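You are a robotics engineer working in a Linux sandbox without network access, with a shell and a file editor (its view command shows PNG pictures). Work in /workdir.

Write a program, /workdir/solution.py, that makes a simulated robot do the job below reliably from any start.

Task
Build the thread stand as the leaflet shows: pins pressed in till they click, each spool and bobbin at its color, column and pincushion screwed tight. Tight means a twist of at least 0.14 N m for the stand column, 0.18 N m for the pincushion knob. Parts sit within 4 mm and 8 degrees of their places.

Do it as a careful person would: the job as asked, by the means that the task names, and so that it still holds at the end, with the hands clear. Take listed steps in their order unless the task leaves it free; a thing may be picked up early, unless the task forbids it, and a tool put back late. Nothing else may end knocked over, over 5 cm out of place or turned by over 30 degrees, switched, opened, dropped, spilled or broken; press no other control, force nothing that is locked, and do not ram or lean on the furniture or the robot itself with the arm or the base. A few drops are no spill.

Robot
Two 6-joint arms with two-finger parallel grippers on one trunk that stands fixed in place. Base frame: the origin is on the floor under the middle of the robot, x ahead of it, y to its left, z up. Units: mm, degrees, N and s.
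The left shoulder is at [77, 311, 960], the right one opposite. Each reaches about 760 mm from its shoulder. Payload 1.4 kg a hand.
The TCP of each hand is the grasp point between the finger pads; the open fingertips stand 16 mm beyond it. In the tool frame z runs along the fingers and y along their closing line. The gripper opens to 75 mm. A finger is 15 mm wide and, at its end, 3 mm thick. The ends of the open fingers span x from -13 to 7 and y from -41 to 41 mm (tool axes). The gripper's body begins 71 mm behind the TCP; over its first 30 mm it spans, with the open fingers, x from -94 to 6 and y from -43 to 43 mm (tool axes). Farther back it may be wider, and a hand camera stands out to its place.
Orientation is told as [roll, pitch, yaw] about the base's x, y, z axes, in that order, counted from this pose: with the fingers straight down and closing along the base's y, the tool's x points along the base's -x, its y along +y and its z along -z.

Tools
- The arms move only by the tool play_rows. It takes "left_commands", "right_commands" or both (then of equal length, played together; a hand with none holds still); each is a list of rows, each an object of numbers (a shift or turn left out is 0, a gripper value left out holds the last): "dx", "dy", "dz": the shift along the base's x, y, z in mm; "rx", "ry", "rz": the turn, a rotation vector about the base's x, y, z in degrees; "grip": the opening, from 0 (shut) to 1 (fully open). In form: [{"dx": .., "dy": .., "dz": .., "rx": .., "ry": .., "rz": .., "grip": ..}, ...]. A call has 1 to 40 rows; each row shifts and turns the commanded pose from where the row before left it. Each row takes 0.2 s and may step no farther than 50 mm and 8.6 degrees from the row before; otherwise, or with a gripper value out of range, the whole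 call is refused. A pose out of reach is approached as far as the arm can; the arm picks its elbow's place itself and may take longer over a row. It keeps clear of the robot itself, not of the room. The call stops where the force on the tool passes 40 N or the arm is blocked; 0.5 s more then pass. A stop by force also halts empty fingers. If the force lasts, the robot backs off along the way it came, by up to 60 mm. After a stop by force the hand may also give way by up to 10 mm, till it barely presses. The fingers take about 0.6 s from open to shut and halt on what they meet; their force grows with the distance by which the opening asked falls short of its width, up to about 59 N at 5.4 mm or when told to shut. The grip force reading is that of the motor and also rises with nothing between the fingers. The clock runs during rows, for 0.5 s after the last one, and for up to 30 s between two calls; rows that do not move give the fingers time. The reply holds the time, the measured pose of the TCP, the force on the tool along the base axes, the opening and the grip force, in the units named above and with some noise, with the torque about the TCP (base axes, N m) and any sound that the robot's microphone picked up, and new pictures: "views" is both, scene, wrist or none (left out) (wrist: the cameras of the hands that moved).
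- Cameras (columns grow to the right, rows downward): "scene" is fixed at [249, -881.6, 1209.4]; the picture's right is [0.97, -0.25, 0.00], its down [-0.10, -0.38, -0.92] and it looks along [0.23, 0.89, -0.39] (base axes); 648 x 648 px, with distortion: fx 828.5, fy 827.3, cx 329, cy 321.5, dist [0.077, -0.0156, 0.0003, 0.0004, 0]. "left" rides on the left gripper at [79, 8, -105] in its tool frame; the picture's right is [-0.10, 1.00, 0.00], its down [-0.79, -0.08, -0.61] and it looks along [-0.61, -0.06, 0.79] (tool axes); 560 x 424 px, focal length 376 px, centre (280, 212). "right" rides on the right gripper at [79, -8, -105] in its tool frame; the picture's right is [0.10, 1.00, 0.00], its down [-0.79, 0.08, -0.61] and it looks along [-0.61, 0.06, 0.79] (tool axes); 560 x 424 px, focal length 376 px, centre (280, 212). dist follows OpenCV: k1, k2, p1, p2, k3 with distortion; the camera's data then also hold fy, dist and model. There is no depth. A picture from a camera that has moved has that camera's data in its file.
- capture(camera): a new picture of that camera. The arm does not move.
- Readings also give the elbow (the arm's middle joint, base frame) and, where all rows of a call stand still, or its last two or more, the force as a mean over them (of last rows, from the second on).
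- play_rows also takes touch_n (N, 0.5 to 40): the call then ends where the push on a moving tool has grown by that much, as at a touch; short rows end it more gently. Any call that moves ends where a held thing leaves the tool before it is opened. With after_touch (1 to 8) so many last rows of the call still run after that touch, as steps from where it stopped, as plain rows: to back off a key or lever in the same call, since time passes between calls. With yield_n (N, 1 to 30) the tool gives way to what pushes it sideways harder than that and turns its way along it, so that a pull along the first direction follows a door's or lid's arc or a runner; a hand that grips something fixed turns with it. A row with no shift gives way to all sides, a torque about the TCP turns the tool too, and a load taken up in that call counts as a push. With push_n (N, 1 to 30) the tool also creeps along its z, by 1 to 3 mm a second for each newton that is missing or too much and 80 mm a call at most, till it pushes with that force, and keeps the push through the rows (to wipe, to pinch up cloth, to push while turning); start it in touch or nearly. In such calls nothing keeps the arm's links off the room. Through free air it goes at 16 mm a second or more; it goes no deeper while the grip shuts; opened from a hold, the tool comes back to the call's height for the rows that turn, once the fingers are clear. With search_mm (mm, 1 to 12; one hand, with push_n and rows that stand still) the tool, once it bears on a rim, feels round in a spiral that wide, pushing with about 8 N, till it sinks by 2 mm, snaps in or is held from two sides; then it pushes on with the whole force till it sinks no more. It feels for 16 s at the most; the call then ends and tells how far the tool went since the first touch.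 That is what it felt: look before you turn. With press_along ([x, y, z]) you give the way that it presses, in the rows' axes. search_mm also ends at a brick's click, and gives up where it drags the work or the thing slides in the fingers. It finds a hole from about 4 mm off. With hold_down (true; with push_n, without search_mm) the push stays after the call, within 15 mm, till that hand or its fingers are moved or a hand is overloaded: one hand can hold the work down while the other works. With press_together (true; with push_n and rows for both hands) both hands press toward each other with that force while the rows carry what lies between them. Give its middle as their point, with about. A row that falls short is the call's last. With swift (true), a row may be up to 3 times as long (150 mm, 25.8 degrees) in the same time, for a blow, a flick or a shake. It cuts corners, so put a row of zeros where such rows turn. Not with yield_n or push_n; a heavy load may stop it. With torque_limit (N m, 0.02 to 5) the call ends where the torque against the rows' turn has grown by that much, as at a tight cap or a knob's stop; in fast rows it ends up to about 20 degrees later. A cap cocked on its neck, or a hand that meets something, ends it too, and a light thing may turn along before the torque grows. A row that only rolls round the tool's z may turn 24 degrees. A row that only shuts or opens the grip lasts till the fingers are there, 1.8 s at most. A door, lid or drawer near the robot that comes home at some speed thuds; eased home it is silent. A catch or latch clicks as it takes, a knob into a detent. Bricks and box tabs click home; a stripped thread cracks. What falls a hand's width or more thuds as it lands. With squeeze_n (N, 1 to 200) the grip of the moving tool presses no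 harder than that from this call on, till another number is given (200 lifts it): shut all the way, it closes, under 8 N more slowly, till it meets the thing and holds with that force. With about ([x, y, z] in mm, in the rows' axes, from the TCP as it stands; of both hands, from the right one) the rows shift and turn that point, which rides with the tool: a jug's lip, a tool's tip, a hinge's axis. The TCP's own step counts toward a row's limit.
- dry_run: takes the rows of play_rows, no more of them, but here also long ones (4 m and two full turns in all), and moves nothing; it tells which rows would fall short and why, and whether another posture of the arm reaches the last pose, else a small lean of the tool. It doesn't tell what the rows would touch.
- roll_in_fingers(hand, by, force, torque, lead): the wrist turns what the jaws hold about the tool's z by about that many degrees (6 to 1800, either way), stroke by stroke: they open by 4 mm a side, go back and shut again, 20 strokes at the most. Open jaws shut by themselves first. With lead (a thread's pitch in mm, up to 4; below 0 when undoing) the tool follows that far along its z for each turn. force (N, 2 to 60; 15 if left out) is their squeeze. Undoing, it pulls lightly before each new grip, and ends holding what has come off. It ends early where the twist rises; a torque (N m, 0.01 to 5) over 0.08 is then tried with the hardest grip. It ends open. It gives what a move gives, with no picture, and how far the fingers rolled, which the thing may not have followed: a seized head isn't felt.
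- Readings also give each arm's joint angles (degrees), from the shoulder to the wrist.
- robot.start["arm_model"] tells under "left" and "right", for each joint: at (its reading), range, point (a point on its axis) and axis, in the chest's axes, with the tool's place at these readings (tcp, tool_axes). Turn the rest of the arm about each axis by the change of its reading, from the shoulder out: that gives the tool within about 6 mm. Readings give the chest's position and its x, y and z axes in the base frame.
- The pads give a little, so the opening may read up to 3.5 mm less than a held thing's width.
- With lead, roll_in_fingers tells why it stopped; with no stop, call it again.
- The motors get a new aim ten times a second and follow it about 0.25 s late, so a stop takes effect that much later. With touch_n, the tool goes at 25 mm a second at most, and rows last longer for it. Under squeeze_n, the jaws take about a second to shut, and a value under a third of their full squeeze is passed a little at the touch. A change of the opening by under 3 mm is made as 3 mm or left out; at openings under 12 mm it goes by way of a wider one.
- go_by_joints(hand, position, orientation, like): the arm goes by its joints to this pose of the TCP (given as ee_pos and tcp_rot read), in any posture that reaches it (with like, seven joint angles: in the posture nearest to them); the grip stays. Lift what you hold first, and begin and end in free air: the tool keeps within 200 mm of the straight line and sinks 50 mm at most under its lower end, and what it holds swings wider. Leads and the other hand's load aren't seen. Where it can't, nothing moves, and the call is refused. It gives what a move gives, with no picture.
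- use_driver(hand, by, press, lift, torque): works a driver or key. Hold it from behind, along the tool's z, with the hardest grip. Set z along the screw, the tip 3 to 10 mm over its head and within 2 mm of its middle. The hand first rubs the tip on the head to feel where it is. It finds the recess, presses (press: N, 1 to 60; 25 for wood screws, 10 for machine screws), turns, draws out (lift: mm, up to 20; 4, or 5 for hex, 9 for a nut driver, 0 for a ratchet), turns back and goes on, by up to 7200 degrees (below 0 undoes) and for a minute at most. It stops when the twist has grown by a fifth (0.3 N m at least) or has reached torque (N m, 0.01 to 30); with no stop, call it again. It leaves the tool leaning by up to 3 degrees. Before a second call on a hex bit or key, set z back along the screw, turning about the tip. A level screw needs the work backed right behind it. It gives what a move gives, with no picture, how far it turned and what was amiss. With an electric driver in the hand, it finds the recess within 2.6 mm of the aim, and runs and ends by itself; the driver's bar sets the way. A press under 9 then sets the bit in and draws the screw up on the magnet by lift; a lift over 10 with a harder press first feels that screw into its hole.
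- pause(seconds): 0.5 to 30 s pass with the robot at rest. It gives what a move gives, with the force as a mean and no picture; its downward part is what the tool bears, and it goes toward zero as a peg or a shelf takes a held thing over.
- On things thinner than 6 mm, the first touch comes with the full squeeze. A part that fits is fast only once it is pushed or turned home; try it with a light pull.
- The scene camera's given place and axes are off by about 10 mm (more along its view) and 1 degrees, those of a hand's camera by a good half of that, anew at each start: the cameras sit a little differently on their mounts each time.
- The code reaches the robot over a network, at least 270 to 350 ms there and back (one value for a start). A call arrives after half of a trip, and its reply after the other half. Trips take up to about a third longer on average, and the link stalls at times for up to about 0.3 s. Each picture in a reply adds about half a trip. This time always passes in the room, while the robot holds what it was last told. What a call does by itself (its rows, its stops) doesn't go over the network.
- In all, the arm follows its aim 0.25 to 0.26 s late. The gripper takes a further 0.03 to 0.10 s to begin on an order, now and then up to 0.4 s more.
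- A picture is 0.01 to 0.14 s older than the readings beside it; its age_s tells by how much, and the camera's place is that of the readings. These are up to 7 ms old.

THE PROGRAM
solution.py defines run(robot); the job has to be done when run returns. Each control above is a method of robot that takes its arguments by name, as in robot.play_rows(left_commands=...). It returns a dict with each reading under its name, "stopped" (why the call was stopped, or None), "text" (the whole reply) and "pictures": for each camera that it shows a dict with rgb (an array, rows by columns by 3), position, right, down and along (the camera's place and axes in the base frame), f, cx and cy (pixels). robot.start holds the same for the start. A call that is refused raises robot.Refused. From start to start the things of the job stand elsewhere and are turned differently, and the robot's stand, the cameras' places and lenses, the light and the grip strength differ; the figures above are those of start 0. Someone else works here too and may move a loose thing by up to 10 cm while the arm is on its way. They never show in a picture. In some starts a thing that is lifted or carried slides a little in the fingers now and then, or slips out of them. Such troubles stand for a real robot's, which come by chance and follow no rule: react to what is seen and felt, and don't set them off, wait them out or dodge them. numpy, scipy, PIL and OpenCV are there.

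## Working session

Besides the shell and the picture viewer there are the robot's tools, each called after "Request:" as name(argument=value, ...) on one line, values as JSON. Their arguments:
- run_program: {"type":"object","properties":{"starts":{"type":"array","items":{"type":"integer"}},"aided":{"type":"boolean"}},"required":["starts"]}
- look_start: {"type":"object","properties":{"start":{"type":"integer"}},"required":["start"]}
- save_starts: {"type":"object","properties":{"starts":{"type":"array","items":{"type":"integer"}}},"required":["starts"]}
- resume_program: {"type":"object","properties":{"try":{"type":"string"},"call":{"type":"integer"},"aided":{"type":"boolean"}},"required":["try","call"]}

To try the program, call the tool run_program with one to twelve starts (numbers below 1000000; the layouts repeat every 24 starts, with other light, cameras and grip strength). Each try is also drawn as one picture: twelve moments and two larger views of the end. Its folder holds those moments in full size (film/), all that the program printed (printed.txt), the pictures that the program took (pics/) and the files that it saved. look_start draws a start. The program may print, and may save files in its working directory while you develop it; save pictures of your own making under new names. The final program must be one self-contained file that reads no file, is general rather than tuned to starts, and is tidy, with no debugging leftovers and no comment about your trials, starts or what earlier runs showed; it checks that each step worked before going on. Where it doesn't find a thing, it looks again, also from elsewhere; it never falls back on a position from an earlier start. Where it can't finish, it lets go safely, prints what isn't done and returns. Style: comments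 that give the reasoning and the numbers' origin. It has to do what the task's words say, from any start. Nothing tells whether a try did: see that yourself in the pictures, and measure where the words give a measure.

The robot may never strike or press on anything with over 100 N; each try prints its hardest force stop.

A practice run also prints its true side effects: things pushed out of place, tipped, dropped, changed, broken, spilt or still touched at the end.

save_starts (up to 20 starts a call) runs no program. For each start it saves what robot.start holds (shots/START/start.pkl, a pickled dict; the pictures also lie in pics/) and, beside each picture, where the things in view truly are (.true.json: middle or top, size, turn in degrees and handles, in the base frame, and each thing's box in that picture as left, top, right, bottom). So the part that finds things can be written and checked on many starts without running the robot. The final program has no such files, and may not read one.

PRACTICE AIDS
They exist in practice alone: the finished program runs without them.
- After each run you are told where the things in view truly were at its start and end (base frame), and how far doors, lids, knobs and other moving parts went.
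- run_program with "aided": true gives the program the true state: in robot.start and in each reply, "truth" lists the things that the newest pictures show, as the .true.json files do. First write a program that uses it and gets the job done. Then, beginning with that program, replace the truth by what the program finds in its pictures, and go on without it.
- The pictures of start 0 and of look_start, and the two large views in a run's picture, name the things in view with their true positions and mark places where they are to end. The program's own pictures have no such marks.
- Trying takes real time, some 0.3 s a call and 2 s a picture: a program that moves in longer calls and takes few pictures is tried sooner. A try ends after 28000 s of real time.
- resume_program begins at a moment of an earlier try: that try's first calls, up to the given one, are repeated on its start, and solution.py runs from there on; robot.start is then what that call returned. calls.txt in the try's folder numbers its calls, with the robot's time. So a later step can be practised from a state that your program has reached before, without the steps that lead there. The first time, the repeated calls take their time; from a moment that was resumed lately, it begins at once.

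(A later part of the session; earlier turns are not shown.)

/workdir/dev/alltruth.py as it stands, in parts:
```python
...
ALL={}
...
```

```bash
cd /workdir && cat src/40_view.py src/50_things.py
```

```text
# ---------------------------------------------------------------------------
# Pictures
# ---------------------------------------------------------------------------

(RED, YELLOW, GREEN, BLUE, PURPLE, TEAL, PINK,
 WOOD, BOARD, BRASS, PALE, DARK, HIDDEN) = (1 << i for i in range(13))
# Hue (degrees), saturation and brightness of each material, with the table as white.
MATERIALS = {RED: (350, 16, .5, 1, .12, 9), YELLOW: (41, 62, .5, 1, .2, 9),
             GREEN: (85, 155, .28, 1, .1, 9), BLUE: (205, 238, .36, 1, .1, 9),
             PURPLE: (252, 310, .28, 1, .1, 9), TEAL: (160, 200, .2, 1, .1, 9),
             PINK: (322, 354, .3, .72, .15, 9), WOOD: (20, 36, .38, .8, .18, 9),
             BOARD: (30, 44, .2, .47, .4, 9), BRASS: (28, 60, .56, 1, .1, 9),
             PALE: (0, 360, 0, .2, .35, 9), DARK: (0, 360, 0, 1, 0, .33)}


class View:
    """A picture from a hand camera, with the arm's readings when it was taken."""

    def __init__(self, arm, picture):
        self.arm, self.opening = arm, arm.opening
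        self.motors, self.going = arm.motors, arm.going
        self.f, self.centre = picture["f"], np.array([picture["cx"], picture["cy"]]) - 0.5
        self.image = self.balanced(picture["rgb"])
        hue, saturation, value = cv2.split(cv2.cvtColor(cv2.GaussianBlur(self.image, (0, 0), 0.7),
                                                        cv2.COLOR_RGB2HSV))
        self.labels = np.zeros(hue.shape, np.uint16)
        for bit, (h0, h1, s0, s1, v0, v1) in MATERIALS.items():
            in_hue = (hue >= h0) & (hue <= h1) if h0 < h1 else (hue >= h0) | (hue <= h1)
            self.labels[in_hue & (saturation >= s0) & (saturation <= s1) & (value >= v0) & (value <= v1)] |= bit
        self.bars = self.edge_maps()
        self.place()

    def edge_maps(self):
        """How clearly an edge runs through each pixel (0 to 255), for 8 directions of its normal."""
        soft = cv2.GaussianBlur(self.image, (0, 0), 0.9)
        x, y = cv2.Sobel(soft, -1, 1, 0) / 8, cv2.Sobel(soft, -1, 0, 1) / 8
        plain, slanted = (x * x - y * y).sum(2), 2 * (x * y).sum(2)
        slopes = np.sqrt(np.maximum([plain * math.cos(a) + slanted * math.sin(a)
                                     for a in np.arange(8) * math.pi / 4], 0))
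        # The grain of a picture gives slopes of up to about 0.008.
        slopes = np.maximum(slopes - 0.008, 0)
        return (255 * slopes / (slopes + 0.025)).astype(np.uint8)

    def balanced(self, rgb):
        """Scale the channels so that the table, which is bright and nearly grey, is 1."""
        some = rgb[::4, ::4].reshape(-1, 3).astype(np.float32) + 1
        some = some[some[:, 1] > 0.55 * np.percentile(some[:, 1], 90)]
        red, blue = np.log(some[:, [0, 2]] / some[:, 1:2]).T
        grey = some[(abs(red) < 0.2) & (blue > -0.27) & (blue < 0.25)]
        if len(grey) > 1200 or self.arm.white is None:
            self.arm.white = np.median(grey if len(grey) else some, axis=0)
        return rgb.astype(np.float32) / self.arm.white

    def camera(self, errors):
        """The tool's and the camera's poses under a calibration."""
        p, R = self.arm.pose_at(self.motors + errors[BACKLASH] * self.going, errors)
        shift, axes = self.arm.lens(errors)
        return (p, R), (p + R @ shift, R @ axes)

    def place(self):
        """Take up the arm's present calibration, and blank out the hand and the border."""
        self.tool, (self.eye, self.axes) = self.camera(self.arm.errors)
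        p, R = self.tool
        hand = np.zeros(self.labels.shape, np.uint8)
        pieces = [np.vstack([finger_corners(cut, self.opening, side) for cut in pair])
                  for side in (-1, 1) for pair in zip(FINGER_CUTS, FINGER_CUTS[1:])]
        x, z = CARRIAGE_EDGE
        pieces.append(np.array([(x, y, depth) for y in (-80, 80) for depth in (z, -110)]))
        for piece in pieces:
            hull = cv2.convexHull(self.project(p + piece @ R.T).round().astype(np.int32))
            cv2.fillConvexPoly(hand, hull, 1)
        hand[[0, -1]] = hand[:, [0, -1]] = 1
        self.labels &= HIDDEN - 1
        self.labels[cv2.dilate(hand, np.ones((5, 5), np.uint8)) > 0] |= HIDDEN

    def project(self, points):
        local = (points - self.eye) @ self.axes
        return local[..., :2] / np.maximum(local[..., 2:], 1.0) * self.f + self.centre

    def labels_at(self, pixels):
        rows, columns = self.labels.shape
        return self.labels[np.clip(pixels[..., 1] + 0.5, 0, rows - 1).astype(int),
                           np.clip(pixels[..., 0] + 0.5, 0, columns - 1).astype(int)]

    def trace(self, outline):
        """An outline's pixels and outward normals.

        An outline holds points, their tangents, a way into the material on one side,
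        that material, and the one on the other side (0: any other).
        """
        points, tangents, inward = outline[:3]
        pixels = self.project(points)
        along = self.project(points + 0.1 * tangents) - pixels
        normals = along[:, ::-1] * [1, -1] / (np.hypot(*along.T)[:, None] + 1e-9)
        normals[((self.project(points + 0.1 * inward) - pixels) * normals).sum(1) > 0] *= -1
        return pixels, normals

    def match(self, outline, shifts):
        """For each shift in pixels, how well each point of an outline agrees with the picture.

        An edge with the right material inside counts up to 1, a bare spot -0.25, and
        a point out of sight nothing.
        """
        pixels, normals = self.trace(outline)
        rows, columns = self.labels.shape
        spots = pixels[:, None] + shifts
        u, v = np.clip(spots + 0.5, 0, [columns - 1, rows - 1]).astype(int).transpose(2, 0, 1)
        direction = np.round(np.arctan2(normals[:, 1], normals[:, 0]) * 8 / math.pi).astype(int) % 8
        inner = self.labels_at(spots - 2 * normals[:, None]) & outline[3][:, None] > 0
        agreement = self.bars[direction[:, None], v, u] * np.where(inner, 1.25, 0.4) / 255 - 0.25
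        return np.where(self.labels[v, u] & HIDDEN, 0, agreement)

    def edges(self, outline, reach):
        """Look for each point of an outline along its normal, up to `reach` pixels off.

        Returns which points are in sight, how sure each find is (0 to 1), the normals
        and the pixels found.
        """
        inner, outer = outline[3:]
        pixels, normals = self.trace(outline)
        # Half-pixel steps; 6 more at each end for telling the materials.
        offsets = np.arange(-2 * reach - 6, 2 * reach + 7) / 2
        lines = (pixels[:, None] + normals[:, None] * offsets[:, None]).astype(np.float32)
        colours = cv2.remap(self.image, lines, None, cv2.INTER_LINEAR, borderMode=cv2.BORDER_REPLICATE)
        labels = self.labels_at(lines)
        count = len(offsets) - 12

        def share(mask, *shifts):
            return sum(mask[:, 6 + s:6 + s + count].astype(np.float32) for s in shifts) / len(shifts)

        is_inner = (labels & inner[:, None]) > 0
        is_outer = np.where(outer[:, None] > 0, (labels & outer[:, None]) > 0, ~is_inner)
        hidden = (labels & HIDDEN) > 0
        slope = np.zeros(labels.shape, np.float32)
        slope[:, 1:-1] = np.sqrt(((colours[:, 2:] - colours[:, :-2]) ** 2).sum(2))
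        peaks = np.zeros_like(hidden)
        peaks[:, 1:-1] = (slope[:, 1:-1] >= slope[:, 2:]) & (slope[:, 1:-1] > slope[:, :-2])
        sure = share(peaks, 0) * np.clip(share(slope, 0) / 0.04 - 0.5, 0, 1) * (share(hidden, -2, 0, 2) == 0)
        sure *= 0.3 + 0.7 * share(is_inner, -3, -4, -6)
        merit = sure * np.sqrt(share(slope, 0)) * (0.4 + 0.6 * share(is_outer, 3, 4, 6))
        best = (merit * (1 - 0.5 * (offsets[6:-6] / reach) ** 2)).argmax(1)
        index = np.arange(len(pixels))
        # The edge lies at the middle of the slope's hump.
        near = best[:, None] + np.arange(3, 10)
        hump = np.maximum(slope[index[:, None], near] - 0.55 * slope[index, best + 6][:, None], 0) + 1e-9
        found_at = (hump * offsets[near]).sum(1) / hump.sum(1)
        in_sight = ~hidden[:, len(offsets) // 2]
        return in_sight, in_sight * sure[index, best], normals, pixels + normals * found_at[:, None]


# ---------------------------------------------------------------------------
# The parts: all are turned shapes, so a profile tells what is seen of them
# from any side and how near a point is to them.
# ---------------------------------------------------------------------------

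TABLE, BOARD_TOP, BASE_TOP = 750.0, 758.0, 770.0


class Shape:
    """A profile of (radius, height, material) runs from the axis at the foot round to the
    axis at the top. A material reaches from its corner to the next. The origin is at half height."""

    def __init__(self, name, profile, reversible=False):
        self.name, self.reversible = name, reversible
        corners = np.array([corner[:2] for corner in profile], float)
        self.radius, self.height = corners[:, 0].max(), corners[:, 1].max()
        self.size = math.hypot(self.radius, self.height / 2)
        self.corners = corners - [0, self.height / 2]
        self.materials = [corner[2] for corner in profile]
        self.runs = np.roll(self.corners, -1, axis=0) - self.corners
        self.lengths = np.hypot(*self.runs.T)
        self.runs /= self.lengths[:, None]
        # A table of signed distances in steps of 0.25 mm, to 12 mm outside the part.
        self.origin = np.array([0.0, -self.height / 2 - 12])
        solid = np.zeros((int(4 * self.height) + 97, int(4 * self.radius) + 49), np.uint8)
        cv2.fillPoly(solid, [np.round((self.corners - self.origin) * 4).astype(np.int32)], 1)
        self.distances = (cv2.distanceTransform(1 - solid, cv2.DIST_L2, 5)
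                          - cv2.distanceTransform(solid, cv2.DIST_L2, 5)) / 4

    def distance(self, radius, height):
        rows, columns = self.distances.shape
        column, row = radius * 4 + 0.5, (height - self.origin[1]) * 4 + 0.5
        c, r = np.minimum(column, columns - 1), np.clip(row, 0, rows - 1)
        return self.distances[r.astype(int), c.astype(int)] + np.hypot(column - c, row - r) / 4

    def outline(self, eye, spacing):
        """The edges that an eye sees (both in the part's own frame), about `spacing` mm apart."""
        far, bearing = math.hypot(eye[0], eye[1]) + 1e-6, math.atan2(eye[1], eye[0])
        outward = self.runs[:, ::-1] * [1, -1]
        # A band faces the eye where gain * cos(angle from the eye's bearing) > level.
        gain = outward[:, 0] * far
        level = outward[:, 0] * self.corners[:, 0] - outward[:, 1] * (eye[2] - self.corners[:, 1])
        found = []
        for i, (r, z) in enumerate(self.corners):
            (dr, dz), (pr, pz) = self.runs[i], self.runs[i - 1]
            here, before = self.materials[i], self.materials[i - 1]
            if abs(level[i]) < abs(gain[i]) and outward[i, 0] > 0 and here:
                count = max(1, round(self.lengths[i] / spacing))
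                way = (np.arange(count) + 0.5) * self.lengths[i] / count
                for side in (-1, 1):
                    a = side * math.acos(level[i] / gain[i])
                    found += [(r + dr * s, z + dz * s, a, dr, 0, dz, -dz, 0, dr, here, 0) for s in way]
            if r < 1:
                continue
            bend = pr * dz - pz * dr
            crease = here != before or abs(bend) > 0.8
            count = int(np.clip(2 * math.pi * r / spacing, 10, 90))
            for a in (np.arange(count) + 0.5) * 2 * math.pi / count:
                facing = gain[i] * math.cos(a) > level[i], gain[i - 1] * math.cos(a) > level[i - 1]
                if facing[0] and here and (crease if facing[1] else bend > 0):
                    found.append((r, z, a, 0, 1, 0, dr, 0, dz, here, before * facing[1]))
                elif facing[1] and before and (crease if facing[0] else bend > 0):
                    found.append((r, z, a, 0, 1, 0, -pr, 0, -pz, before, 0))
        rows = np.array(found).reshape(-1, 11)
        c, s = np.cos(rows[:, 2] + bearing), np.sin(rows[:, 2] + bearing)
        points = np.c_[rows[:, 0] * c, rows[:, 0] * s, rows[:, 1]]
        tangents, inward = (np.c_[v[:, 0] * c - v[:, 1] * s, v[:, 0] * s + v[:, 1] * c, v[:, 2]]
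                            for v in (rows[:, 3:6], rows[:, 6:9]))
        # Drop what the part itself covers.
        rays = eye - points
        rays /= np.linalg.norm(rays, axis=1)[:, None]
        probes = points[:, None] + rays[:, None] * np.geomspace(1, 2 * self.size, 24)[:, None]
        clear = self.distance(np.hypot(probes[..., 0], probes[..., 1]), probes[..., 2]).min(1) > -0.6
        return [a[clear] for a in (points, tangents, inward, rows[:, 9].astype(np.uint16),
                                   rows[:, 10].astype(np.uint16))]


# The base, as the leaflet shows it from above: clockwise from the peg, 60 degrees apart.
COLOURS = {"red": RED, "yellow": YELLOW, "green": GREEN, "blue": BLUE, "purple": PURPLE}
SITE_CIRCLE, DISC_RADIUS, DISC_RISE = 57.4, 18.4, 0.6
SITES = {name: SITE_CIRCLE * heading(-60 * DEG * i) for i, name in enumerate(["peg", *COLOURS])}


class BaseShape(Shape):
    """The base adds the rims of its coloured discs, which tell how it is turned."""

    def outline(self, eye, spacing):
        parts = [super().outline(eye, 1.5 * spacing)]
        count = int(np.clip(2 * math.pi * DISC_RADIUS / spacing, 16, 48))
        out = np.array([heading(a) for a in np.arange(count) * 2 * math.pi / count])
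        for name, colour in COLOURS.items():
            middle = at_height(SITES[name], self.height / 2 + DISC_RISE)
            parts.append([middle + DISC_RADIUS * out, np.cross(UP, out), -out,
                          np.full(count, colour, np.uint16), np.full(count, WOOD, np.uint16)])
        return [np.concatenate(column) for column in zip(*parts)]


class Thing:
    """A shape at a pose; its axis points from its foot to its top."""

    def __init__(self, shape, p, R):
        self.shape, self.p, self.R = shape, np.array(p, float), R
        self.support = self.evidence = self.in_sight = 0.0

    @property
    def axis(self):
        return self.R[:, 2]

    def at(self, height):
        """The point on the axis that far above the foot."""
        return self.p + self.axis * (height - self.shape.height / 2)

    def distance(self, points):
        offset = points - self.p
        height = offset @ self.axis
        return self.shape.distance(np.sqrt(np.maximum((offset ** 2).sum(-1) - height ** 2, 0)), height)

    def outline(self, view, others=()):
        spacing = max(4 * norm(view.eye - self.p) / view.f, self.shape.size / 18)
        points, tangents, inward, inner, outer = self.shape.outline((view.eye - self.p) @ self.R, spacing)
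        points = self.p + points @ self.R.T
        clear = np.ones(len(points), bool)
        for other in others:
            if norm(other.p - self.p) > 1 or other.shape is not self.shape:
                clear &= ~other.covers(points, view.eye)
        return points[clear], tangents[clear] @ self.R.T, inward[clear] @ self.R.T, inner[clear], outer[clear]

    def covers(self, points, eye):
        """Which points the cylinder round this thing hides from an eye."""
        start, ray = (eye - self.p) @ self.R, (points - eye) @ self.R
        a = (ray[:, :2] ** 2).sum(1) + 1e-9
        middle = -ray[:, :2] @ start[:2] / a
        spread = middle ** 2 - (start[:2] @ start[:2] - self.shape.radius ** 2) / a
        half = np.sqrt(np.maximum(spread, 0))
        ends = (np.array([[-0.5], [0.5]]) * self.shape.height - start[2]) / (ray[:, 2] + 1e-9)
        enter, leave = np.maximum(middle - half, ends.min(0)), np.minimum(middle + half, ends.max(0))
        return (spread > 0) & (enter < np.minimum(leave, 0.985)) & (leave > 0)


def search(guess, views, spans, frame=np.eye(3), others=()):
    """Try a guessed thing at all places up to `spans` mm along the first two axes of frame.

    Returns it at the best one, with the agreement summed over its outline as evidence.
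    """
    step = max(1.7 * min(norm(view.eye - guess.p) / view.f for view in views), max(spans) / 22)
    a, b = (grid.ravel() for grid in np.meshgrid(*[np.arange(-int(s / step), int(s / step) + 1) for s in spans]))
    places = guess.p + step * (np.outer(a, frame[:, 0]) + np.outer(b, frame[:, 1]))
    total = np.zeros(len(places))
    for view in views:
        outline = guess.outline(view, others)
        skip = len(outline[0]) // 90 + 1
        shifts = view.project(places) - view.project(guess.p)
        total += skip * view.match([column[::skip] for column in outline], shifts).sum(0)
    best = (total - 0.1 * abs(total.max()) * (a * a + b * b) * (step / max(spans)) ** 2).argmax()
    thing = Thing(guess.shape, places[best], guess.R)
    thing.evidence = total[best]
    return thing


def fit(guess, views, shifts, turns, reaches=(4, 3, 2), frame=np.eye(3), others=(), pivot=None, start=None):
    """Move a guessed thing onto its edges in the pictures, and return it as a new one.

    shifts (mm) and turns (degrees) say how far off the guess may be along and about the
    axes of frame, at the point pivot. The result's support is the share of its outline
    that lies on edges, and its evidence the number of such points.
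    """
    thing = Thing(guess.shape, (start or guess).p, (start or guess).R)
    prior = np.zeros((6, 6))
    prior[:3, :3] = frame.T / np.array(shifts, float)[:, None]
    prior[3:, 3:] = frame.T / (np.array(turns, float)[:, None] * DEG)
    lever = np.zeros(3) if pivot is None else (pivot - guess.p) @ guess.R
    for reach in reaches:
        slopes, misses, sures, weights, in_sight = [np.zeros((0, 6))], [[]], [[]], [[]], 0
        for view in views:
            outline = thing.outline(view, others)
            if len(outline[0]) == 0:
                continue
            seen, sure, normals, pixels = view.edges(outline, reach)
            in_sight += seen.sum()
            points, sure, normals, pixels = (a[sure > 0] for a in (outline[0], sure, normals, pixels))
            # How each point's pixel moves along its normal as the point moves.
            local = (points - view.eye) @ view.axes
            slope = np.c_[normals, -(normals * local[:, :2]).sum(1) / local[:, 2]] * (view.f / local[:, 2:])
            slope = slope @ view.axes.T
            slopes.append(np.c_[slope, np.cross(points - thing.p - thing.R @ lever, slope)])
            misses.append(((pixels - view.project(points)) * normals).sum(1))
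            sures.append(sure)
            # Errors within a picture are related: it counts as 20 points of 0.4 pixels at most.
            weights.append(sure * min(1, 20 / max(sure.sum(), 1)) / 0.4 ** 2)
        slopes, misses, sures, weights = (np.concatenate(a) for a in (slopes, misses, sures, weights))
        anchor = thing.p + thing.R @ lever
        drift = prior @ np.r_[anchor - guess.p - guess.R @ lever, turn_of(thing.R @ guess.R.T)]
        left = misses
        for scale in (reach, reach / 2, reach / 3, reach / 3):
            weighted = slopes.T * (weights / (1 + (left / scale) ** 2) ** 2)
            step = np.linalg.solve(weighted @ slopes + prior.T @ prior, weighted @ misses - prior.T @ drift)
            left = misses - slopes @ step
        thing.R = turn(step[3:]) @ thing.R
        thing.p = anchor + step[:3] - thing.R @ lever
        thing.evidence = float(sures @ np.exp(-(left / 1.2) ** 2))
        thing.support, thing.in_sight = thing.evidence / max(in_sight, 1), in_sight
        if thing.evidence < 3:
            break
    return thing
```

```bash
cd /workdir && cat src/55_shapes.py src/60_calibrate.py && cat dev/build.py dev/tail.py dev/cal.py dev/off.py
```

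```text
def mirrored(lower_half, height):
    """The whole profile of a part that is alike at both ends."""
    materials = [corner[2] for corner in lower_half]
    upper = zip(lower_half[::-1], materials[-2::-1] + [0])
    return lower_half + [(r, height - z, material) for (r, z, _), material in upper]


# The profiles are measured from close pictures. Bores count as dark spots.
METAL = HIDDEN - 1
BASE = BaseShape("base", [(0, 0, 0), (82, 0.6, WOOD), (82, 20, WOOD), (0, 20, 0)])
STUD = Shape("base stud", [(0, 0, 0), (3.9, 0, BRASS), (3.9, 12, BRASS), (2.9, 13, BRASS), (0, 13, 0)])
PEG = Shape("peg", [(0, 0, 0), (5.5, 0, WOOD), (5.5, 12, WOOD), (3.5, 14, WOOD), (0, 14, 0)])
COLUMN = Shape("column", [(0, 0, DARK), (4.2, 0, WOOD), (12.4, 0, WOOD), (12.4, 12, WOOD), (10.3, 20, WOOD),
                          (10.3, 81, WOOD), (12.4, 89, WOOD), (12.4, 94, WOOD), (2.9, 94, BRASS),
                          (2.9, 107.8, BRASS), (1.7, 109, BRASS), (0, 109, 0)])
PIN = Shape("pin", mirrored([(0, 0, BRASS), (1.7, 0, BRASS), (2.5, 0.8, BRASS)], 75), reversible=True)
SPOOLS = {name: Shape(name + " spool", mirrored(
    [(0, 0, DARK), (3.2, 0, PALE), (5.3, 0, colour), (11.1, 0, PALE), (13.5, 0, PALE), (13.5, 3.5, PALE),
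     (12.3, 3.5, colour)], 45), reversible=True) for name, colour in COLOURS.items()}
BOBBINS = {name: Shape(name + " bobbin", mirrored(
    [(0, 0, DARK), (3, 0, colour), (10, 0, colour), (10, 1, colour), (9.1, 1, colour)], 11.8),
    reversible=True) for name, colour in COLOURS.items()}
THIMBLE = Shape("thimble", [(0, 0, DARK), (7.8, 0, METAL), (9, 0, METAL), (7.6, 20.5, METAL), (6.2, 22, METAL),
                            (0, 22, 0)])
DISH = Shape("dish", [(0, 0, 0), (3.4, 0, TEAL), (37.3, 0, TEAL), (39, 14.6, TEAL), (35.4, 14.6, TEAL),
                      (35, 3.4, TEAL), (3.4, 3.4, 0), (0, 3.4, 0)])
CUSHION = Shape("pincushion", [(0, 0, DARK), (3.2, 0, WOOD), (11.8, 0, WOOD), (11.8, 20, WOOD),
                               (21.5, 20, WOOD | BOARD), (21.5, 31.5, PINK)]
                + [(22 * math.cos(a), 37.3 + 14 * math.sin(a), PINK) for a in np.arange(0, 91, 15) * DEG])


# ---------------------------------------------------------------------------
# Calibration: the base is the target, since it is flat, level and well marked.
# ---------------------------------------------------------------------------

# The part of the table that is searched, as a map with cells of 3 mm.
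CELL, MAP_CORNER, MAP_SIZE = 3.0, np.array([220.0, -720.0]), (190, 480)


def from_above(view, z):
    """A picture's labels laid onto the level at height z (rows along y, columns along x)."""
    camera = np.array([[view.f, 0, view.centre[0]], [0, view.f, view.centre[1]], [0, 0, 1]])
    level = np.array([[CELL, 0, 0], [0, CELL, 0], at_height(MAP_CORNER, z) - view.eye]).T
    homography = camera @ view.axes.T @ level
    labels = cv2.warpPerspective(view.labels, homography, MAP_SIZE, borderValue=HIDDEN,
                                 flags=cv2.INTER_NEAREST | cv2.WARP_INVERSE_MAP)
    depth = homography[2]
    behind = np.add.outer(np.arange(MAP_SIZE[1]) * depth[1], np.arange(MAP_SIZE[0]) * depth[0]) + depth[2] < 20
    labels[behind] = HIDDEN
    return labels


def spot_base(view):
    """The base's rough pose in one picture: where the discs' colours best match their ring."""
    labels = from_above(view, BASE_TOP)
    labels[labels & HIDDEN > 0] = 0
    maps = {name: np.pad(cv2.blur((labels & bit > 0).astype(np.float32), (11, 11)), 30)
            for name, bit in COLOURS.items()}
    wood = cv2.blur((labels & WOOD > 0).astype(np.float32), (25, 25))
    best = (0, None, None)
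    for yaw in np.arange(36) * 10 * DEG:
        score = wood.copy()
        for name, colour in maps.items():
            x, y = 30 + np.round(rot_z(yaw) @ SITES[name] / CELL).astype(int)[:2]
            score += np.sqrt(np.maximum(colour[y:y + MAP_SIZE[1], x:x + MAP_SIZE[0]], 0))
        _, top, _, cell = cv2.minMaxLoc(score)
        if top > best[0]:
            best = (top, cell, yaw)
    if best[0] < 2.8:
        return None
    return Thing(BASE, at_height(MAP_CORNER + CELL * np.array(best[1]), BASE_TOP - BASE.height / 2), rot_z(best[2]))


def finger_apexes(views):
    """The pixels of the open fingers' apexes. Only the fingers are dark in all pictures."""
    brightest = cv2.GaussianBlur(np.max([view.image.mean(2) for view in views], axis=0), (0, 0), 0.6)
    p, R = views[0].tool
    apexes = []
    for side in (-1, 1):
        u, v = views[0].project(p + R @ ((FINGER_APEX + [0, views[0].opening / 2, 0]) * [1, side, 1])).astype(int)
        window = cv2.resize(brightest[v - 60:v + 90, u - 70:u + 70], None, fx=4, fy=4)
        dark = window < (np.percentile(window, 5) + np.percentile(window, 70)) / 2
        _, blobs, sizes, _ = cv2.connectedComponentsWithStats(dark.astype(np.uint8))
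        finger = blobs == 1 + sizes[1:, cv2.CC_STAT_AREA].argmax()
        # The apex is the first row that is 2 pixels wide; its middle is read 3 pixels on.
        row = np.argmax(finger.sum(1) >= 8)
        column = np.flatnonzero(finger[row + 12]).mean()
        apexes.append((np.array([column, row]) + 0.5) / 4 - 0.5 + [u - 70, v - 60])
    return np.array(apexes)


class Calibration:
    """Sightings of the base from many postures, and the errors of the arms that explain them."""

    def __init__(self, arms):
        self.arms, self.apexes, self.sightings, self.base = arms, {}, [], None

    def add_fingers(self, views):
        self.apexes[views[0].arm] = (views[0], finger_apexes(views))

    def add(self, view):
        """Measure the base's full pose before the camera; False if too little of it shows."""
        rough = spot_base(view)
        if rough is None:
            return False
        base = fit(rough, [view], (30, 30, 40), (8, 8, 10), reaches=(14, 10, 6, 3, 2, 2))
        if base.support < 0.6 or base.evidence < 120:
            return False
        self.sightings.append((view, (base.p - view.eye) @ view.axes, view.axes.T @ base.R))
        if self.base is None:
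            self.base = base
        return True

    def misses(self, arm, errors, place):
        """What is left unexplained of one arm's sightings, in units of their noise."""
        p, R = at_height(place, BASE_TOP - BASE.height / 2), rot_z(place[2])
        misses = [(errors - ERROR_MEAN) / ERROR_SPREAD]
        for view, seen_at, seen_as in self.sightings:
            if view.arm is arm:
                eye, axes = view.camera(errors)[1]
                misses += [((p - eye) @ axes - seen_at) / 0.35, turn_of(axes @ seen_as @ R.T) / (0.15 * DEG)]
        if arm in self.apexes:
            view, pixels = self.apexes[arm]
            shift, axes = arm.lens(errors)
            for side, pixel in zip((-1, 1), pixels):
                local = ((FINGER_APEX + [0, view.opening / 2, 0]) * [1, side, 1] - shift) @ axes
                misses.append((local[:2] / local[2] * view.f + view.centre - pixel) / 0.4)
        return np.concatenate(misses)

    def solve(self):
        """Fit both arms' errors and the base's place; returns the typical miss in noise units."""
        count = len(ERROR_MEAN)

        def split(x):
            return [x[3 + i * count:3 + (i + 1) * count] * ERROR_SPREAD for i in range(len(self.arms))]

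        def all_misses(x):
            return np.concatenate([self.misses(arm, e, x[:3]) for arm, e in zip(self.arms, split(x))])

        place = np.zeros(3) if self.base is None else [*self.base.p[:2], math.atan2(*self.base.R[1::-1, 0])]
        x = np.r_[place, np.concatenate([arm.errors / ERROR_SPREAD for arm in self.arms])]
        # A plain fit comes near; a robust one then sets aside a sighting that went wrong.
        for loss in ("linear", "cauchy"):
            x = least_squares(all_misses, x, loss=loss, f_scale=3, x_scale="jac", max_nfev=8).x
        for arm, errors in zip(self.arms, split(x)):
            arm.errors = errors
        if self.base is not None:
            self.base = Thing(BASE, at_height(x, BASE_TOP - BASE.height / 2), rot_z(x[2]))
        return float(np.sqrt(np.mean(all_misses(x) ** 2)))
"""build.py [tail.py] : src/*.py -> solution.py (with a development tail if given)"""
import glob,sys
s=''.join(open(f).read() for f in sorted(glob.glob('/workdir/src/*.py')))
for t in sys.argv[1:]: s+='\n\n'+open(t).read()
open('/workdir/solution.py','w').write(s); compile(s,'solution.py','exec')
import sys,pickle,time
np.set_printoptions(precision=2,suppress=True,linewidth=200)
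LOG=[]
_vi=View.__init__
def _view_init(self,arm,picture):
    _vi(self,arm,picture); self.index=len(LOG)
    LOG.append(dict(side=arm.side,motors=arm.motors,going=arm.going,opening=arm.opening,errors=arm.errors,command=arm.command,t=arm.reply['time_s'],truth=arm.reply.get('truth'),
        pic=dict(picture,rgb=cv2.imencode('.png',picture['rgb'])[1])))
View.__init__=_view_init
def shot(arm):
    r=arm.robot.capture(camera=arm.side)
    if arm.side+'_ee_pos' in r: arm.read(r)
    return View(arm,r['pictures'][arm.side])
def dev(f):
    def run(robot):
        sys.stdout=open('out.txt','w',buffering=1); t0=time.time()
        try: f(robot)
        except Exception:
            import traceback; traceback.print_exc(file=sys.stdout)
        finally:
            pickle.dump(LOG,open('views.pkl','wb')); pickle.dump(CALLS,open('calls.pkl','wb')); print('real %.0f cpu %.0f'%(time.time()-t0,time.process_time())); sys.stdout=sys.__stdout__
    return run
CALLS=[]
_send=Arm.send
def _send_rec(self,commands,**o):
    m0,c0=self.motors,self.command
    try: return _send(self,commands,**o)
    finally: CALLS.append(dict(side=self.side,by=sys._getframe(1).f_code.co_name,m0=m0,c0=c0,cmds=np.array(commands),m1=self.motors,c1=self.command,t=self.reply['time_s'],F=self.reply[self.side+'_contact_force'],T=self.reply[self.side+'_torque'],w=self.opening,text=extra(self.reply)))
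Arm.send=_send_rec
def extra(r): return ' | '.join(l for l in r['text'].split('\n') if not l.startswith(('left_','right_','time_s','chest','left joints','right joints')))
def aim(arm,target,az,tilt,roll,dist,off=22):
    R=tool_rotation(az,tilt*DEG,roll*DEG); return target-R@(arm.mount[0]+dist*np.array([-math.sin(off*DEG),0,math.cos(off*DEG)])),R
def go(arm,p,R,speed=200,look=True,safe=None):
    g=arm.joints_for(p,R)
    if g is None: print('unreachable',p); return None
    c=[arm.q]
    if safe:
        for pp,RR in (arm.pose(),(p,R)):
            w=arm.joints_for(at_height(pp,max(safe,pp[2])),RR)
            if w is not None: c.append(w)
    arm.follow(paced(c+[g],speed),**({'views':'wrist'} if look else {}))
    return View(arm,arm.reply['pictures'][arm.side]) if look else True
def home(a): go(a,np.array([270,440*a.sign,975.]),tool_rotation(0,0),look=False,safe=940)
def quickcal(robot,sides=('left','right')):
    arms={h:Arm(robot,h) for h in sides}; C=Calibration(list(arms.values())); views=[]
    for a in arms.values(): home(a)
    for a in arms.values():
        s=a.sign; mine=[]
        for x,y,z,az,t in ((330,300,950,0,0),(370,430,940,-25,5),(390,200,940,30,5),(350,200,950,-35,5)):
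            mine.append(go(a,np.array([x,y*s,z*1.]),tool_rotation(az*s*DEG,t*DEG)))
        C.add_fingers(mine); C.solve()
        for w in mine: w.place(); C.add(w)
        C.solve()
        b=at_height(C.base.p,770); az0=math.atan2(b[1]-a.root[1],b[0]-a.root[0])
        for az,t,r in ((0,12,0),(30,25,-45),(-30,25,45),(30,20,20),(-30,20,-20),(0,35,0)):
            for dist in range(280,520,20):
                p,R=aim(a,b,az0+az*DEG,t,r,dist); p[2]=max(p[2],910)
                if a.joints_for(p,R) is not None: break
            w=go(a,p,R)
            if w: mine.append(w); print(C.add(w),end=' ')
        print('miss',C.solve()); views+=mine; home(a)
    for w in views: w.place()
    save(arms,base=C.base)
    return arms,C,views

def save(arms,name='state',**k):
    pickle.dump(dict(arms={h:(a.errors,a.command,a.lead,a.white) for h,a in arms.items()},things={n:(t.shape.name,t.p,t.R) for n,t in k.items()}),open(name+'.pkl','wb'))
def restore(robot,d,name='state'):
    S=pickle.load(open(f'/workdir/runs/{d}/{name}.pkl','rb')); arms={}
    shapes={s.name:s for s in [BASE,COLUMN,PIN,THIMBLE,DISH,CUSHION,*SPOOLS.values(),*BOBBINS.values()]}
    for h,v in S['arms'].items():
        a=arms[h]=Arm(robot,h); a.errors,a.command,a.lead,a.white=v
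    return arms,{n:Thing(shapes[s],p,R) for n,(s,p,R) in S['things'].items()}
def line(arm,p,R,speed,look=False,**o):
    p0,R0=arm.pose(); v=turn_of(R@R0.T); n=int(norm(p-p0)/15+norm(v)/.15)+2
    c=[arm.joints_for(p0+(p-p0)*f,turn(v*f)@R0) for f in np.linspace(0,1,n)[1:]]
    assert all(q is not None for q in c),('unreachable',p)
    arm.follow(paced([arm.q]+c,speed),**o,**({'views':'wrist'} if look else {}))
    return View(arm,arm.reply['pictures'][arm.side]) if look else None
def snap(arm):
    arm.send([arm.command],views='wrist'); return View(arm,arm.reply['pictures'][arm.side])
def info(a,tag=''):
    r=a.reply; h=a.side
    print(tag,'t%.0f'%r['time_s'],'p',a.pose()[0],'lead',(a.command-a.motors)/DEG,'F',r[h+'_contact_force'],'T',r[h+'_torque'],'w',a.opening,r[h+'_grasp_force'],[l for l in r['text'].split('\n') if 'sound' in l.lower() or 'hear' in l.lower()])
def refit(base,views): return fit(base,views,(8,8,8),(1,1,10),(10,6,3,2))
def resume(robot,d,name='state'):
    arms,T=restore(robot,d,name)
    for a in arms.values(): a.command=a.motors; a.take_hold()
    return arms,T
def tr(arm,name):
    return [(t['centre'],t['tilt'],t['yaw']) for t in arm.reply.get('truth',[]) if name in t['name']]
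def inhand(arm,thing,pose0):
    p0,R0=pose0; p,R=arm.pose(); return Thing(thing.shape,p+R@R0.T@(thing.p-p0),R@R0.T@thing.R)
def give(q,F,T=np.zeros(3)): return jacobian(q).T@np.r_[F,np.array(T)*1000]/STIFFNESS
def arc(A,c,p,R,a0,a1,dz=0,F=0,step=7.5,**o):
    n=int(abs(a1-a0)/step)+1; gs=[]
    for f in np.linspace(0,1,n+1)[1:]:
        Z=rot_z((a0+(a1-a0)*f)*DEG); q=A.joints_for(c+Z@(p-c)+UP*dz*f,Z@R); assert q is not None,('unreachable',a0+(a1-a0)*f)
        gs.append(q+give(q,-F*UP))
    A.follow(gs,free=False,**o)
"""Offline: exec the sources, fake arms/views from the 009 runs."""
import sys,glob,pickle,time; sys.path.insert(0,'/workdir/dev')
for _f in sorted(glob.glob('/workdir/src/*.py')): exec(compile(open(_f).read(),_f,'exec'))
from show import grid
np.set_printoptions(precision=2,suppress=True,linewidth=200)
def draw(view,things,reach=3,crop=None,size=300,others=()):
    im=np.clip(view.image*210,0,255).astype(np.uint8)
    if crop is None: k,o=1,np.zeros(2)
    else:
        c=view.project(crop[0]); r=crop[1]*view.f/norm(crop[0]-view.eye); k=size/(2*r); o=c-r
        im=cv2.warpAffine(im,np.array([[1/k,0,o[0]],[0,1/k,o[1]]]),(size,size),flags=cv2.INTER_CUBIC|cv2.WARP_INVERSE_MAP)
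    for t in things:
        ol=t.outline(view,others)
        if len(ol[0])==0: continue
        seen,found,n,px=view.edges(ol,reach); uv=view.project(ol[0])
        for a,b,s,f in zip((uv-o)*k,(px-o)*k,seen,found):
            if s: cv2.circle(im,tuple(int(x*16) for x in a),12 if crop else 8,(0,255,0) if f>.5 and norm(a-b)/k<1 else (255,0,0),-1,cv2.LINE_AA,4)
    return im
def load9(s):
    import v as _v
    V=_v.load(s)
    class Rb: start=V[0]['r']
    arms={h:Arm(Rb,h) for h in('left','right')}; views=[]
    for v in V:
        a=arms[v['h']]; a.read(v['r']); a.command=v['qc']; w=View(a,v['pic']); w.tag=v['tag']; w.truth=v['r']['truth']; views+=[w]*int(v['q'][2]>.6 and not(s==9 and v is V[16]))
    return arms,views
def calibrate(arms,views,verbose=False):
    C=Calibration(list(arms.values()))
    for a in arms.values(): C.add_fingers([w for w in views if w.arm is a])
    C.solve(); [w.place() for w in views]
    ok=[C.add(w) for w in views]; m=C.solve(); [w.place() for w in views]
    if verbose: print(''.join('x' if o else '.' for o in ok),'miss %.2f'%m)
    return C
def loadrun(d,final=True):
    """Views of a dev run; with final, all get the arm's last calibration."""
    L=pickle.load(open(f'/workdir/runs/{d}/views.pkl','rb')); st=pickle.load(open('/workdir/shots/0/start.pkl','rb'))
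    class Rb: start=st
    arms={h:Arm(Rb,h) for h in('left','right')}; views=[]
    for v in L: arms[v['side']].errors=v['errors']
    last={h:a.errors for h,a in arms.items()}
    for i,v in enumerate(L):
        a=arms[v['side']]; a.motors,a.command,a.opening=v['motors'],v['command'],v['opening']; a.errors=last[v['side']] if final else v['errors']
        w=View(a,dict(v['pic'],rgb=cv2.imdecode(v['pic']['rgb'],1))); w.tag=v.get('tag'); w.truth=v['truth']; w.t=v['t']; w.index=i; w.rec=v; views.append(w)
    return arms,views
```

```bash
cd /workdir && cat dev/x1.py dev/lv.py dev/show.py dev/alltruth.py; ls runs; python -c "
import sys; sys.path.insert(0,'dev')
from alltruth import ALL
for t in ALL[0]: print(t)
" | cut -c1-220
```

```text
@dev
def run(robot):
    arms,T=resume(robot,'023_start3'); L,A=arms['left'],arms['right']
    p,R=A.pose(); w=line(A,p-R[:,2]*25+[-10,-10,10],R,60,look=True)
    base=fit(spot_base(w),[w],(5,5,3),(.5,.5,30),(14,8,4,2)); print(base.p,base.support)
    w=go(A,np.array([400,-60,935.]),tool_rotation(.6,18*DEG)); col=Thing(COLUMN,at_height(base.p,770+54.5),np.eye(3))
    pin=Thing(PIN,[492,-166,799.5],np.eye(3)); vs=[]; az=math.atan2(134,432)
    for d in(30,-25): vs.append(go(A,*aim(A,pin.p+10*UP,az+d*DEG,20,0,200),safe=900))
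    pin=fit(search(pin,vs,(10,10)),vs,(2,2,1),(3,3,.01)); print('pin',pin.p,pin.axis,pin.support,tr(A,'spool pin')[:1])
    R=tool_rotation(az,25*DEG); g=pin.at(60)
    A.grip(25); w=line(A,g+38*UP,R,80,look=True); pin=fit(pin,vs+[w],(2,2,1),(2,2,.01),(4,2)); print('pin',pin.p,pin.axis,pin.support)
    g=pin.at(60); line(A,g,R,40); print(A.settle(g,R,within=.8)); w=snap(A); A.grip(0); w=snap(A); info(A,'shut'); P0=A.pose()
    w=line(A,g+35*UP,R,30,look=True,free=False); info(A,'lifted'); c0=inhand(A,pin,P0)
    c1=fit(c0,[w],(.7,.5,1),(2.5,2,1),(6,4,2),frame=A.pose()[1],pivot=A.pose()[0]); print(c1.p-c0.p,c1.axis,c1.support); pin,P0=c1,A.pose()
    name=min(COLOURS,key=lambda n:apart(base.p+base.R@SITES[n],[460,-200])); hole=lambda z:at_height(base.p+base.R@SITES[name],z); print(name,hole(770))
    az=math.atan2(hole(0)[1]+300,hole(0)[0]-60); R=tool_rotation(az,25*DEG)
    def goal(foot):
        c=inhand(A,pin,P0); p,R0=A.pose(); D=R@R0.T; D=swing(D@c.axis,UP)@D
        return foot+D@(p-c.at(0)),D@R0
    go(A,*goal(hole(810)),speed=120,look=False,safe=900)
    azl=math.atan2(hole(0)[1]-300,hole(0)[0]-60)
    print(go(L,*aim(L,hole(790),azl-25*DEG,30,0,330),safe=920))
    for z in(790,778):
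        w=line(A,*goal(hole(z)),40,look=True); c0=inhand(A,pin,P0); wl=snap(L)
        base=fit(base,[w],(5,5,3),(.5,.5,10),(8,4,2),others=[c0,col]); c1=fit(c0,[w],(.5,.5,.5),(1.5,1,1),(4,3,2),frame=A.pose()[1],pivot=A.pose()[0]); pin,P0=c1,A.pose()
        bl=fit(base,[wl],(5,5,3),(.5,.5,10),(8,4,2),others=[c0,col]); wl.eye=wl.eye+base.p-bl.p
        c2=fit(c0,[w,wl],(2,2,2),(3,3,1),(6,4,2))
        print(base.p,base.support,bl.p-base.p,'mono',c1.at(0)-hole(770),c1.axis,c1.support,'stereo',c2.at(0)-hole(770),c2.axis,c2.support)
    p,R=goal(hole(774)); print(A.settle(p,R,point=(pin.at(0)-P0[0])@P0[1],loose=UP)); snap(A); info(A,'over')
    save(arms,base=base,pin=inhand(A,pin,P0)); print('calls',len(CALLS))
    for k in range(1,15):
        q=A.joints_for(p-min(3*k,18)*UP,R); q=q+give(q,-max(0,k-5)*2.5*UP)
        A.follow([(A.q+q)/2,q] if k<3 else [q],free=False,views='wrist'); View(A,A.reply['pictures']['right']); info(A,k); print('    foot',inhand(A,pin,P0).at(0)-hole(770),extra(A.reply))
    snap(L)
"""lv.py run first last [cols scale]: show logged views"""
import sys; sys.path.insert(0,'/workdir/dev')
from show import *
L=pickle.load(open(f'/workdir/runs/{sys.argv[1]}/views.pkl','rb')); ids=eval(sys.argv[2]); ims=[]
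for i in ids:
    im=cv2.imdecode(L[i]['pic']['rgb'],1)[::-1,::-1].copy(); cv2.putText(im,f"{i%len(L)} t{L[i]['t']:.0f}",(4,20),0,.7,(255,60,60),2); ims.append(im)
grid(ims,int(sys.argv[3]) if len(sys.argv)>3 else 4,scale=float(sys.argv[4]) if len(sys.argv)>4 else .6); print(len(L),'views')
import cv2,numpy as np,pickle,sys
def grid(ims,cols,out='/workdir/dev/m.png',scale=1,flip=False):
    ims=[np.ascontiguousarray(i[::-1,::-1] if flip else i) for i in ims]
    if scale!=1: ims=[cv2.resize(i,None,fx=scale,fy=scale,interpolation=cv2.INTER_AREA if scale<1 else cv2.INTER_CUBIC) for i in ims]
    h=max(i.shape[0] for i in ims); w=max(i.shape[1] for i in ims); rows=(len(ims)+cols-1)//cols
    M=np.zeros((rows*h,cols*w,3),np.uint8)
    for k,i in enumerate(ims): M[k//cols*h:k//cols*h+i.shape[0],k%cols*w:k%cols*w+i.shape[1]]=i
    cv2.imwrite(out,M[...,::-1])
import json,glob,numpy as np,pickle
ALL={}
for s in range(24):
    T={}
    L=[]
    for f in glob.glob(f'/workdir/shots/{s}/pics/*.true.json'): L+=json.load(open(f))['things']
    try:
        for v in pickle.load(open(f'/workdir/runs/009_start{s}/views.pkl','rb')): L+=v['r']['truth']
    except Exception: pass
    for t in L: T[(t['name'],tuple(t['centre']))]=t
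    ALL[s]=list(T.values())
if __name__=='__main__':
    print({t['name'] for s in ALL for t in ALL[s]})
    for s in ALL:
        o=f'{s:2d} '
        for n,k in (('base','B'),('column','Col'),('cushion','Cu'),('dish','D'),('thimble','T')):
            ts=[t for t in ALL[s] if n in t['name']]
            o+=f"{k}:"+(' '.join('%d,%d,%d t%d'%(*t['centre'],t['tilt']) for t in ts[:1]) or '-').ljust(18)
        P=np.array([t['centre'] for t in ALL[s] if 'pin' in t['name'] and 'cush' not in t['name']])
        if len(P): o+=f' P{len(P)}: {P[P[:,1].argmax(),:2].astype(int)}..{P[P[:,1].argmin(),:2].astype(int)}'
        print(o)
    for s in ALL:
        print(s,'S',' '.join('%d,%d%s'%(*t['centre'][:2],'' if t['tilt']<3 else '(t%d)'%t['tilt']) for t in ALL[s] if 'embro' in t['name']),'| b',' '.join('%d,%d%s'%(*t['centre'][:2],'' if t['tilt']<3 else '(t%d)'%t['tilt']) for t in ALL[s] if 'bobbin' in t['name']))
    print([t for s in ALL for t in ALL[s] if 'cushion' in t['name']][:3])
002_start1
004_start0
005_start0
005_start1
006_start5
007_start3
008_start3
009_start10
009_start14
009_start20
009_start4
009_start8
009_start9
010_start9
011_start14
011_start33
011_start4
011_start9
012_start14
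012_start9
013_start9
014_start9
015_start14
016_start3
017_start3
018_start3
019_start3
020_start3
021_start3
022_start3
023_start3
024_start3
025_start3
026_start3
{'name': 'thread stand base', 'centre': [519.0, 32.0, 767.0], 'size': [164.0, 164.0, 35.0], 'yaw': 90.0, 'tilt': 0, 'foot_top_z': [750.0, 785.0], 'box': [0, 251, 40, 334]}
{'name': 'embroidery spool', 'centre': [646.0, 345.0, 772.0], 'size': [27.0, 27.0, 45.0], 'yaw': -174.0, 'tilt': 0, 'foot_top_z': [750.0, 795.0], 'box': [211, 340, 236, 378]}
{'name': 'bobbin', 'centre': [502.0, 237.0, 764.0], 'size': [20.0, 20.0, 12.0], 'yaw': 46.0, 'tilt': 0, 'foot_top_z': [758.0, 770.0], 'box': [109, 269, 126, 284]}
{'name': 'embroidery spool', 'centre': [540.0, 180.0, 780.0], 'size': [27.0, 27.0, 45.0], 'yaw': 90.0, 'tilt': 0, 'foot_top_z': [758.0, 803.0], 'box': [58, 289, 99, 331]}
{'name': 'bobbin', 'centre': [540.0, 300.0, 764.0], 'size': [20.0, 20.0, 12.0], 'yaw': 90.0, 'tilt': 0, 'foot_top_z': [758.0, 770.0]}
{'name': 'embroidery spool', 'centre': [609.0, 186.0, 780.0], 'size': [27.0, 27.0, 45.0], 'yaw': 144.0, 'tilt': 0, 'foot_top_z': [758.0, 803.0]}
{'name': 'bobbin', 'centre': [522.0, 343.0, 764.0], 'size': [20.0, 20.0, 12.0], 'yaw': 87.0, 'tilt': 0, 'foot_top_z': [758.0, 770.0], 'box': [200, 281, 219, 300]}
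{'name': 'embroidery spool', 'centre': [564.0, 424.0, 763.0], 'size': [27.0, 27.0, 45.0], 'yaw': -175.0, 'tilt': 90, 'foot_top_z': [745.0, 782.0], 'box': [259, 301, 297, 325]}
{'name': 'bobbin', 'centre': [451.0, 285.0, 764.0], 'size': [20.0, 20.0, 12.0], 'yaw': 88.0, 'tilt': 0, 'foot_top_z': [758.0, 770.0], 'box': [137, 235, 155, 254]}
{'name': 'embroidery spool', 'centre': [616.0, 241.0, 780.0], 'size': [27.0, 27.0, 45.0], 'yaw': 177.0, 'tilt': 0, 'foot_top_z': [758.0, 803.0]}
{'name': 'bobbin', 'centre': [480.0, 180.0, 764.0], 'size': [20.0, 20.0, 12.0], 'yaw': 90.0, 'tilt': 0, 'foot_top_z': [758.0, 770.0], 'box': [56, 255, 79, 275]}
{'name': 'notions dish', 'centre': [519.0, -138.0, 765.0], 'size': [78.0, 78.0, 15.0], 'yaw': -131.0, 'tilt': 0, 'foot_top_z': [758.0, 773.0]}
{'name': 'thimble', 'centre': [522.0, -342.0, 769.0], 'size': [18.0, 18.0, 22.0], 'yaw': -97.0, 'tilt': 0, 'foot_top_z': [758.0, 780.0]}
{'name': 'spool pin', 'centre': [609.0, -201.0, 799.0], 'size': [5.0, 5.0, 75.0], 'yaw': 73.0, 'tilt': 0, 'foot_top_z': [762.0, 837.0]}
{'name': 'spool pin', 'centre': [598.0, -236.0, 799.0], 'size': [5.0, 5.0, 75.0], 'yaw': 73.0, 'tilt': 0, 'foot_top_z': [762.0, 837.0]}
{'name': 'spool pin', 'centre': [587.0, -271.0, 799.0], 'size': [5.0, 5.0, 75.0], 'yaw': 73.0, 'tilt': 0, 'foot_top_z': [762.0, 837.0]}
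```

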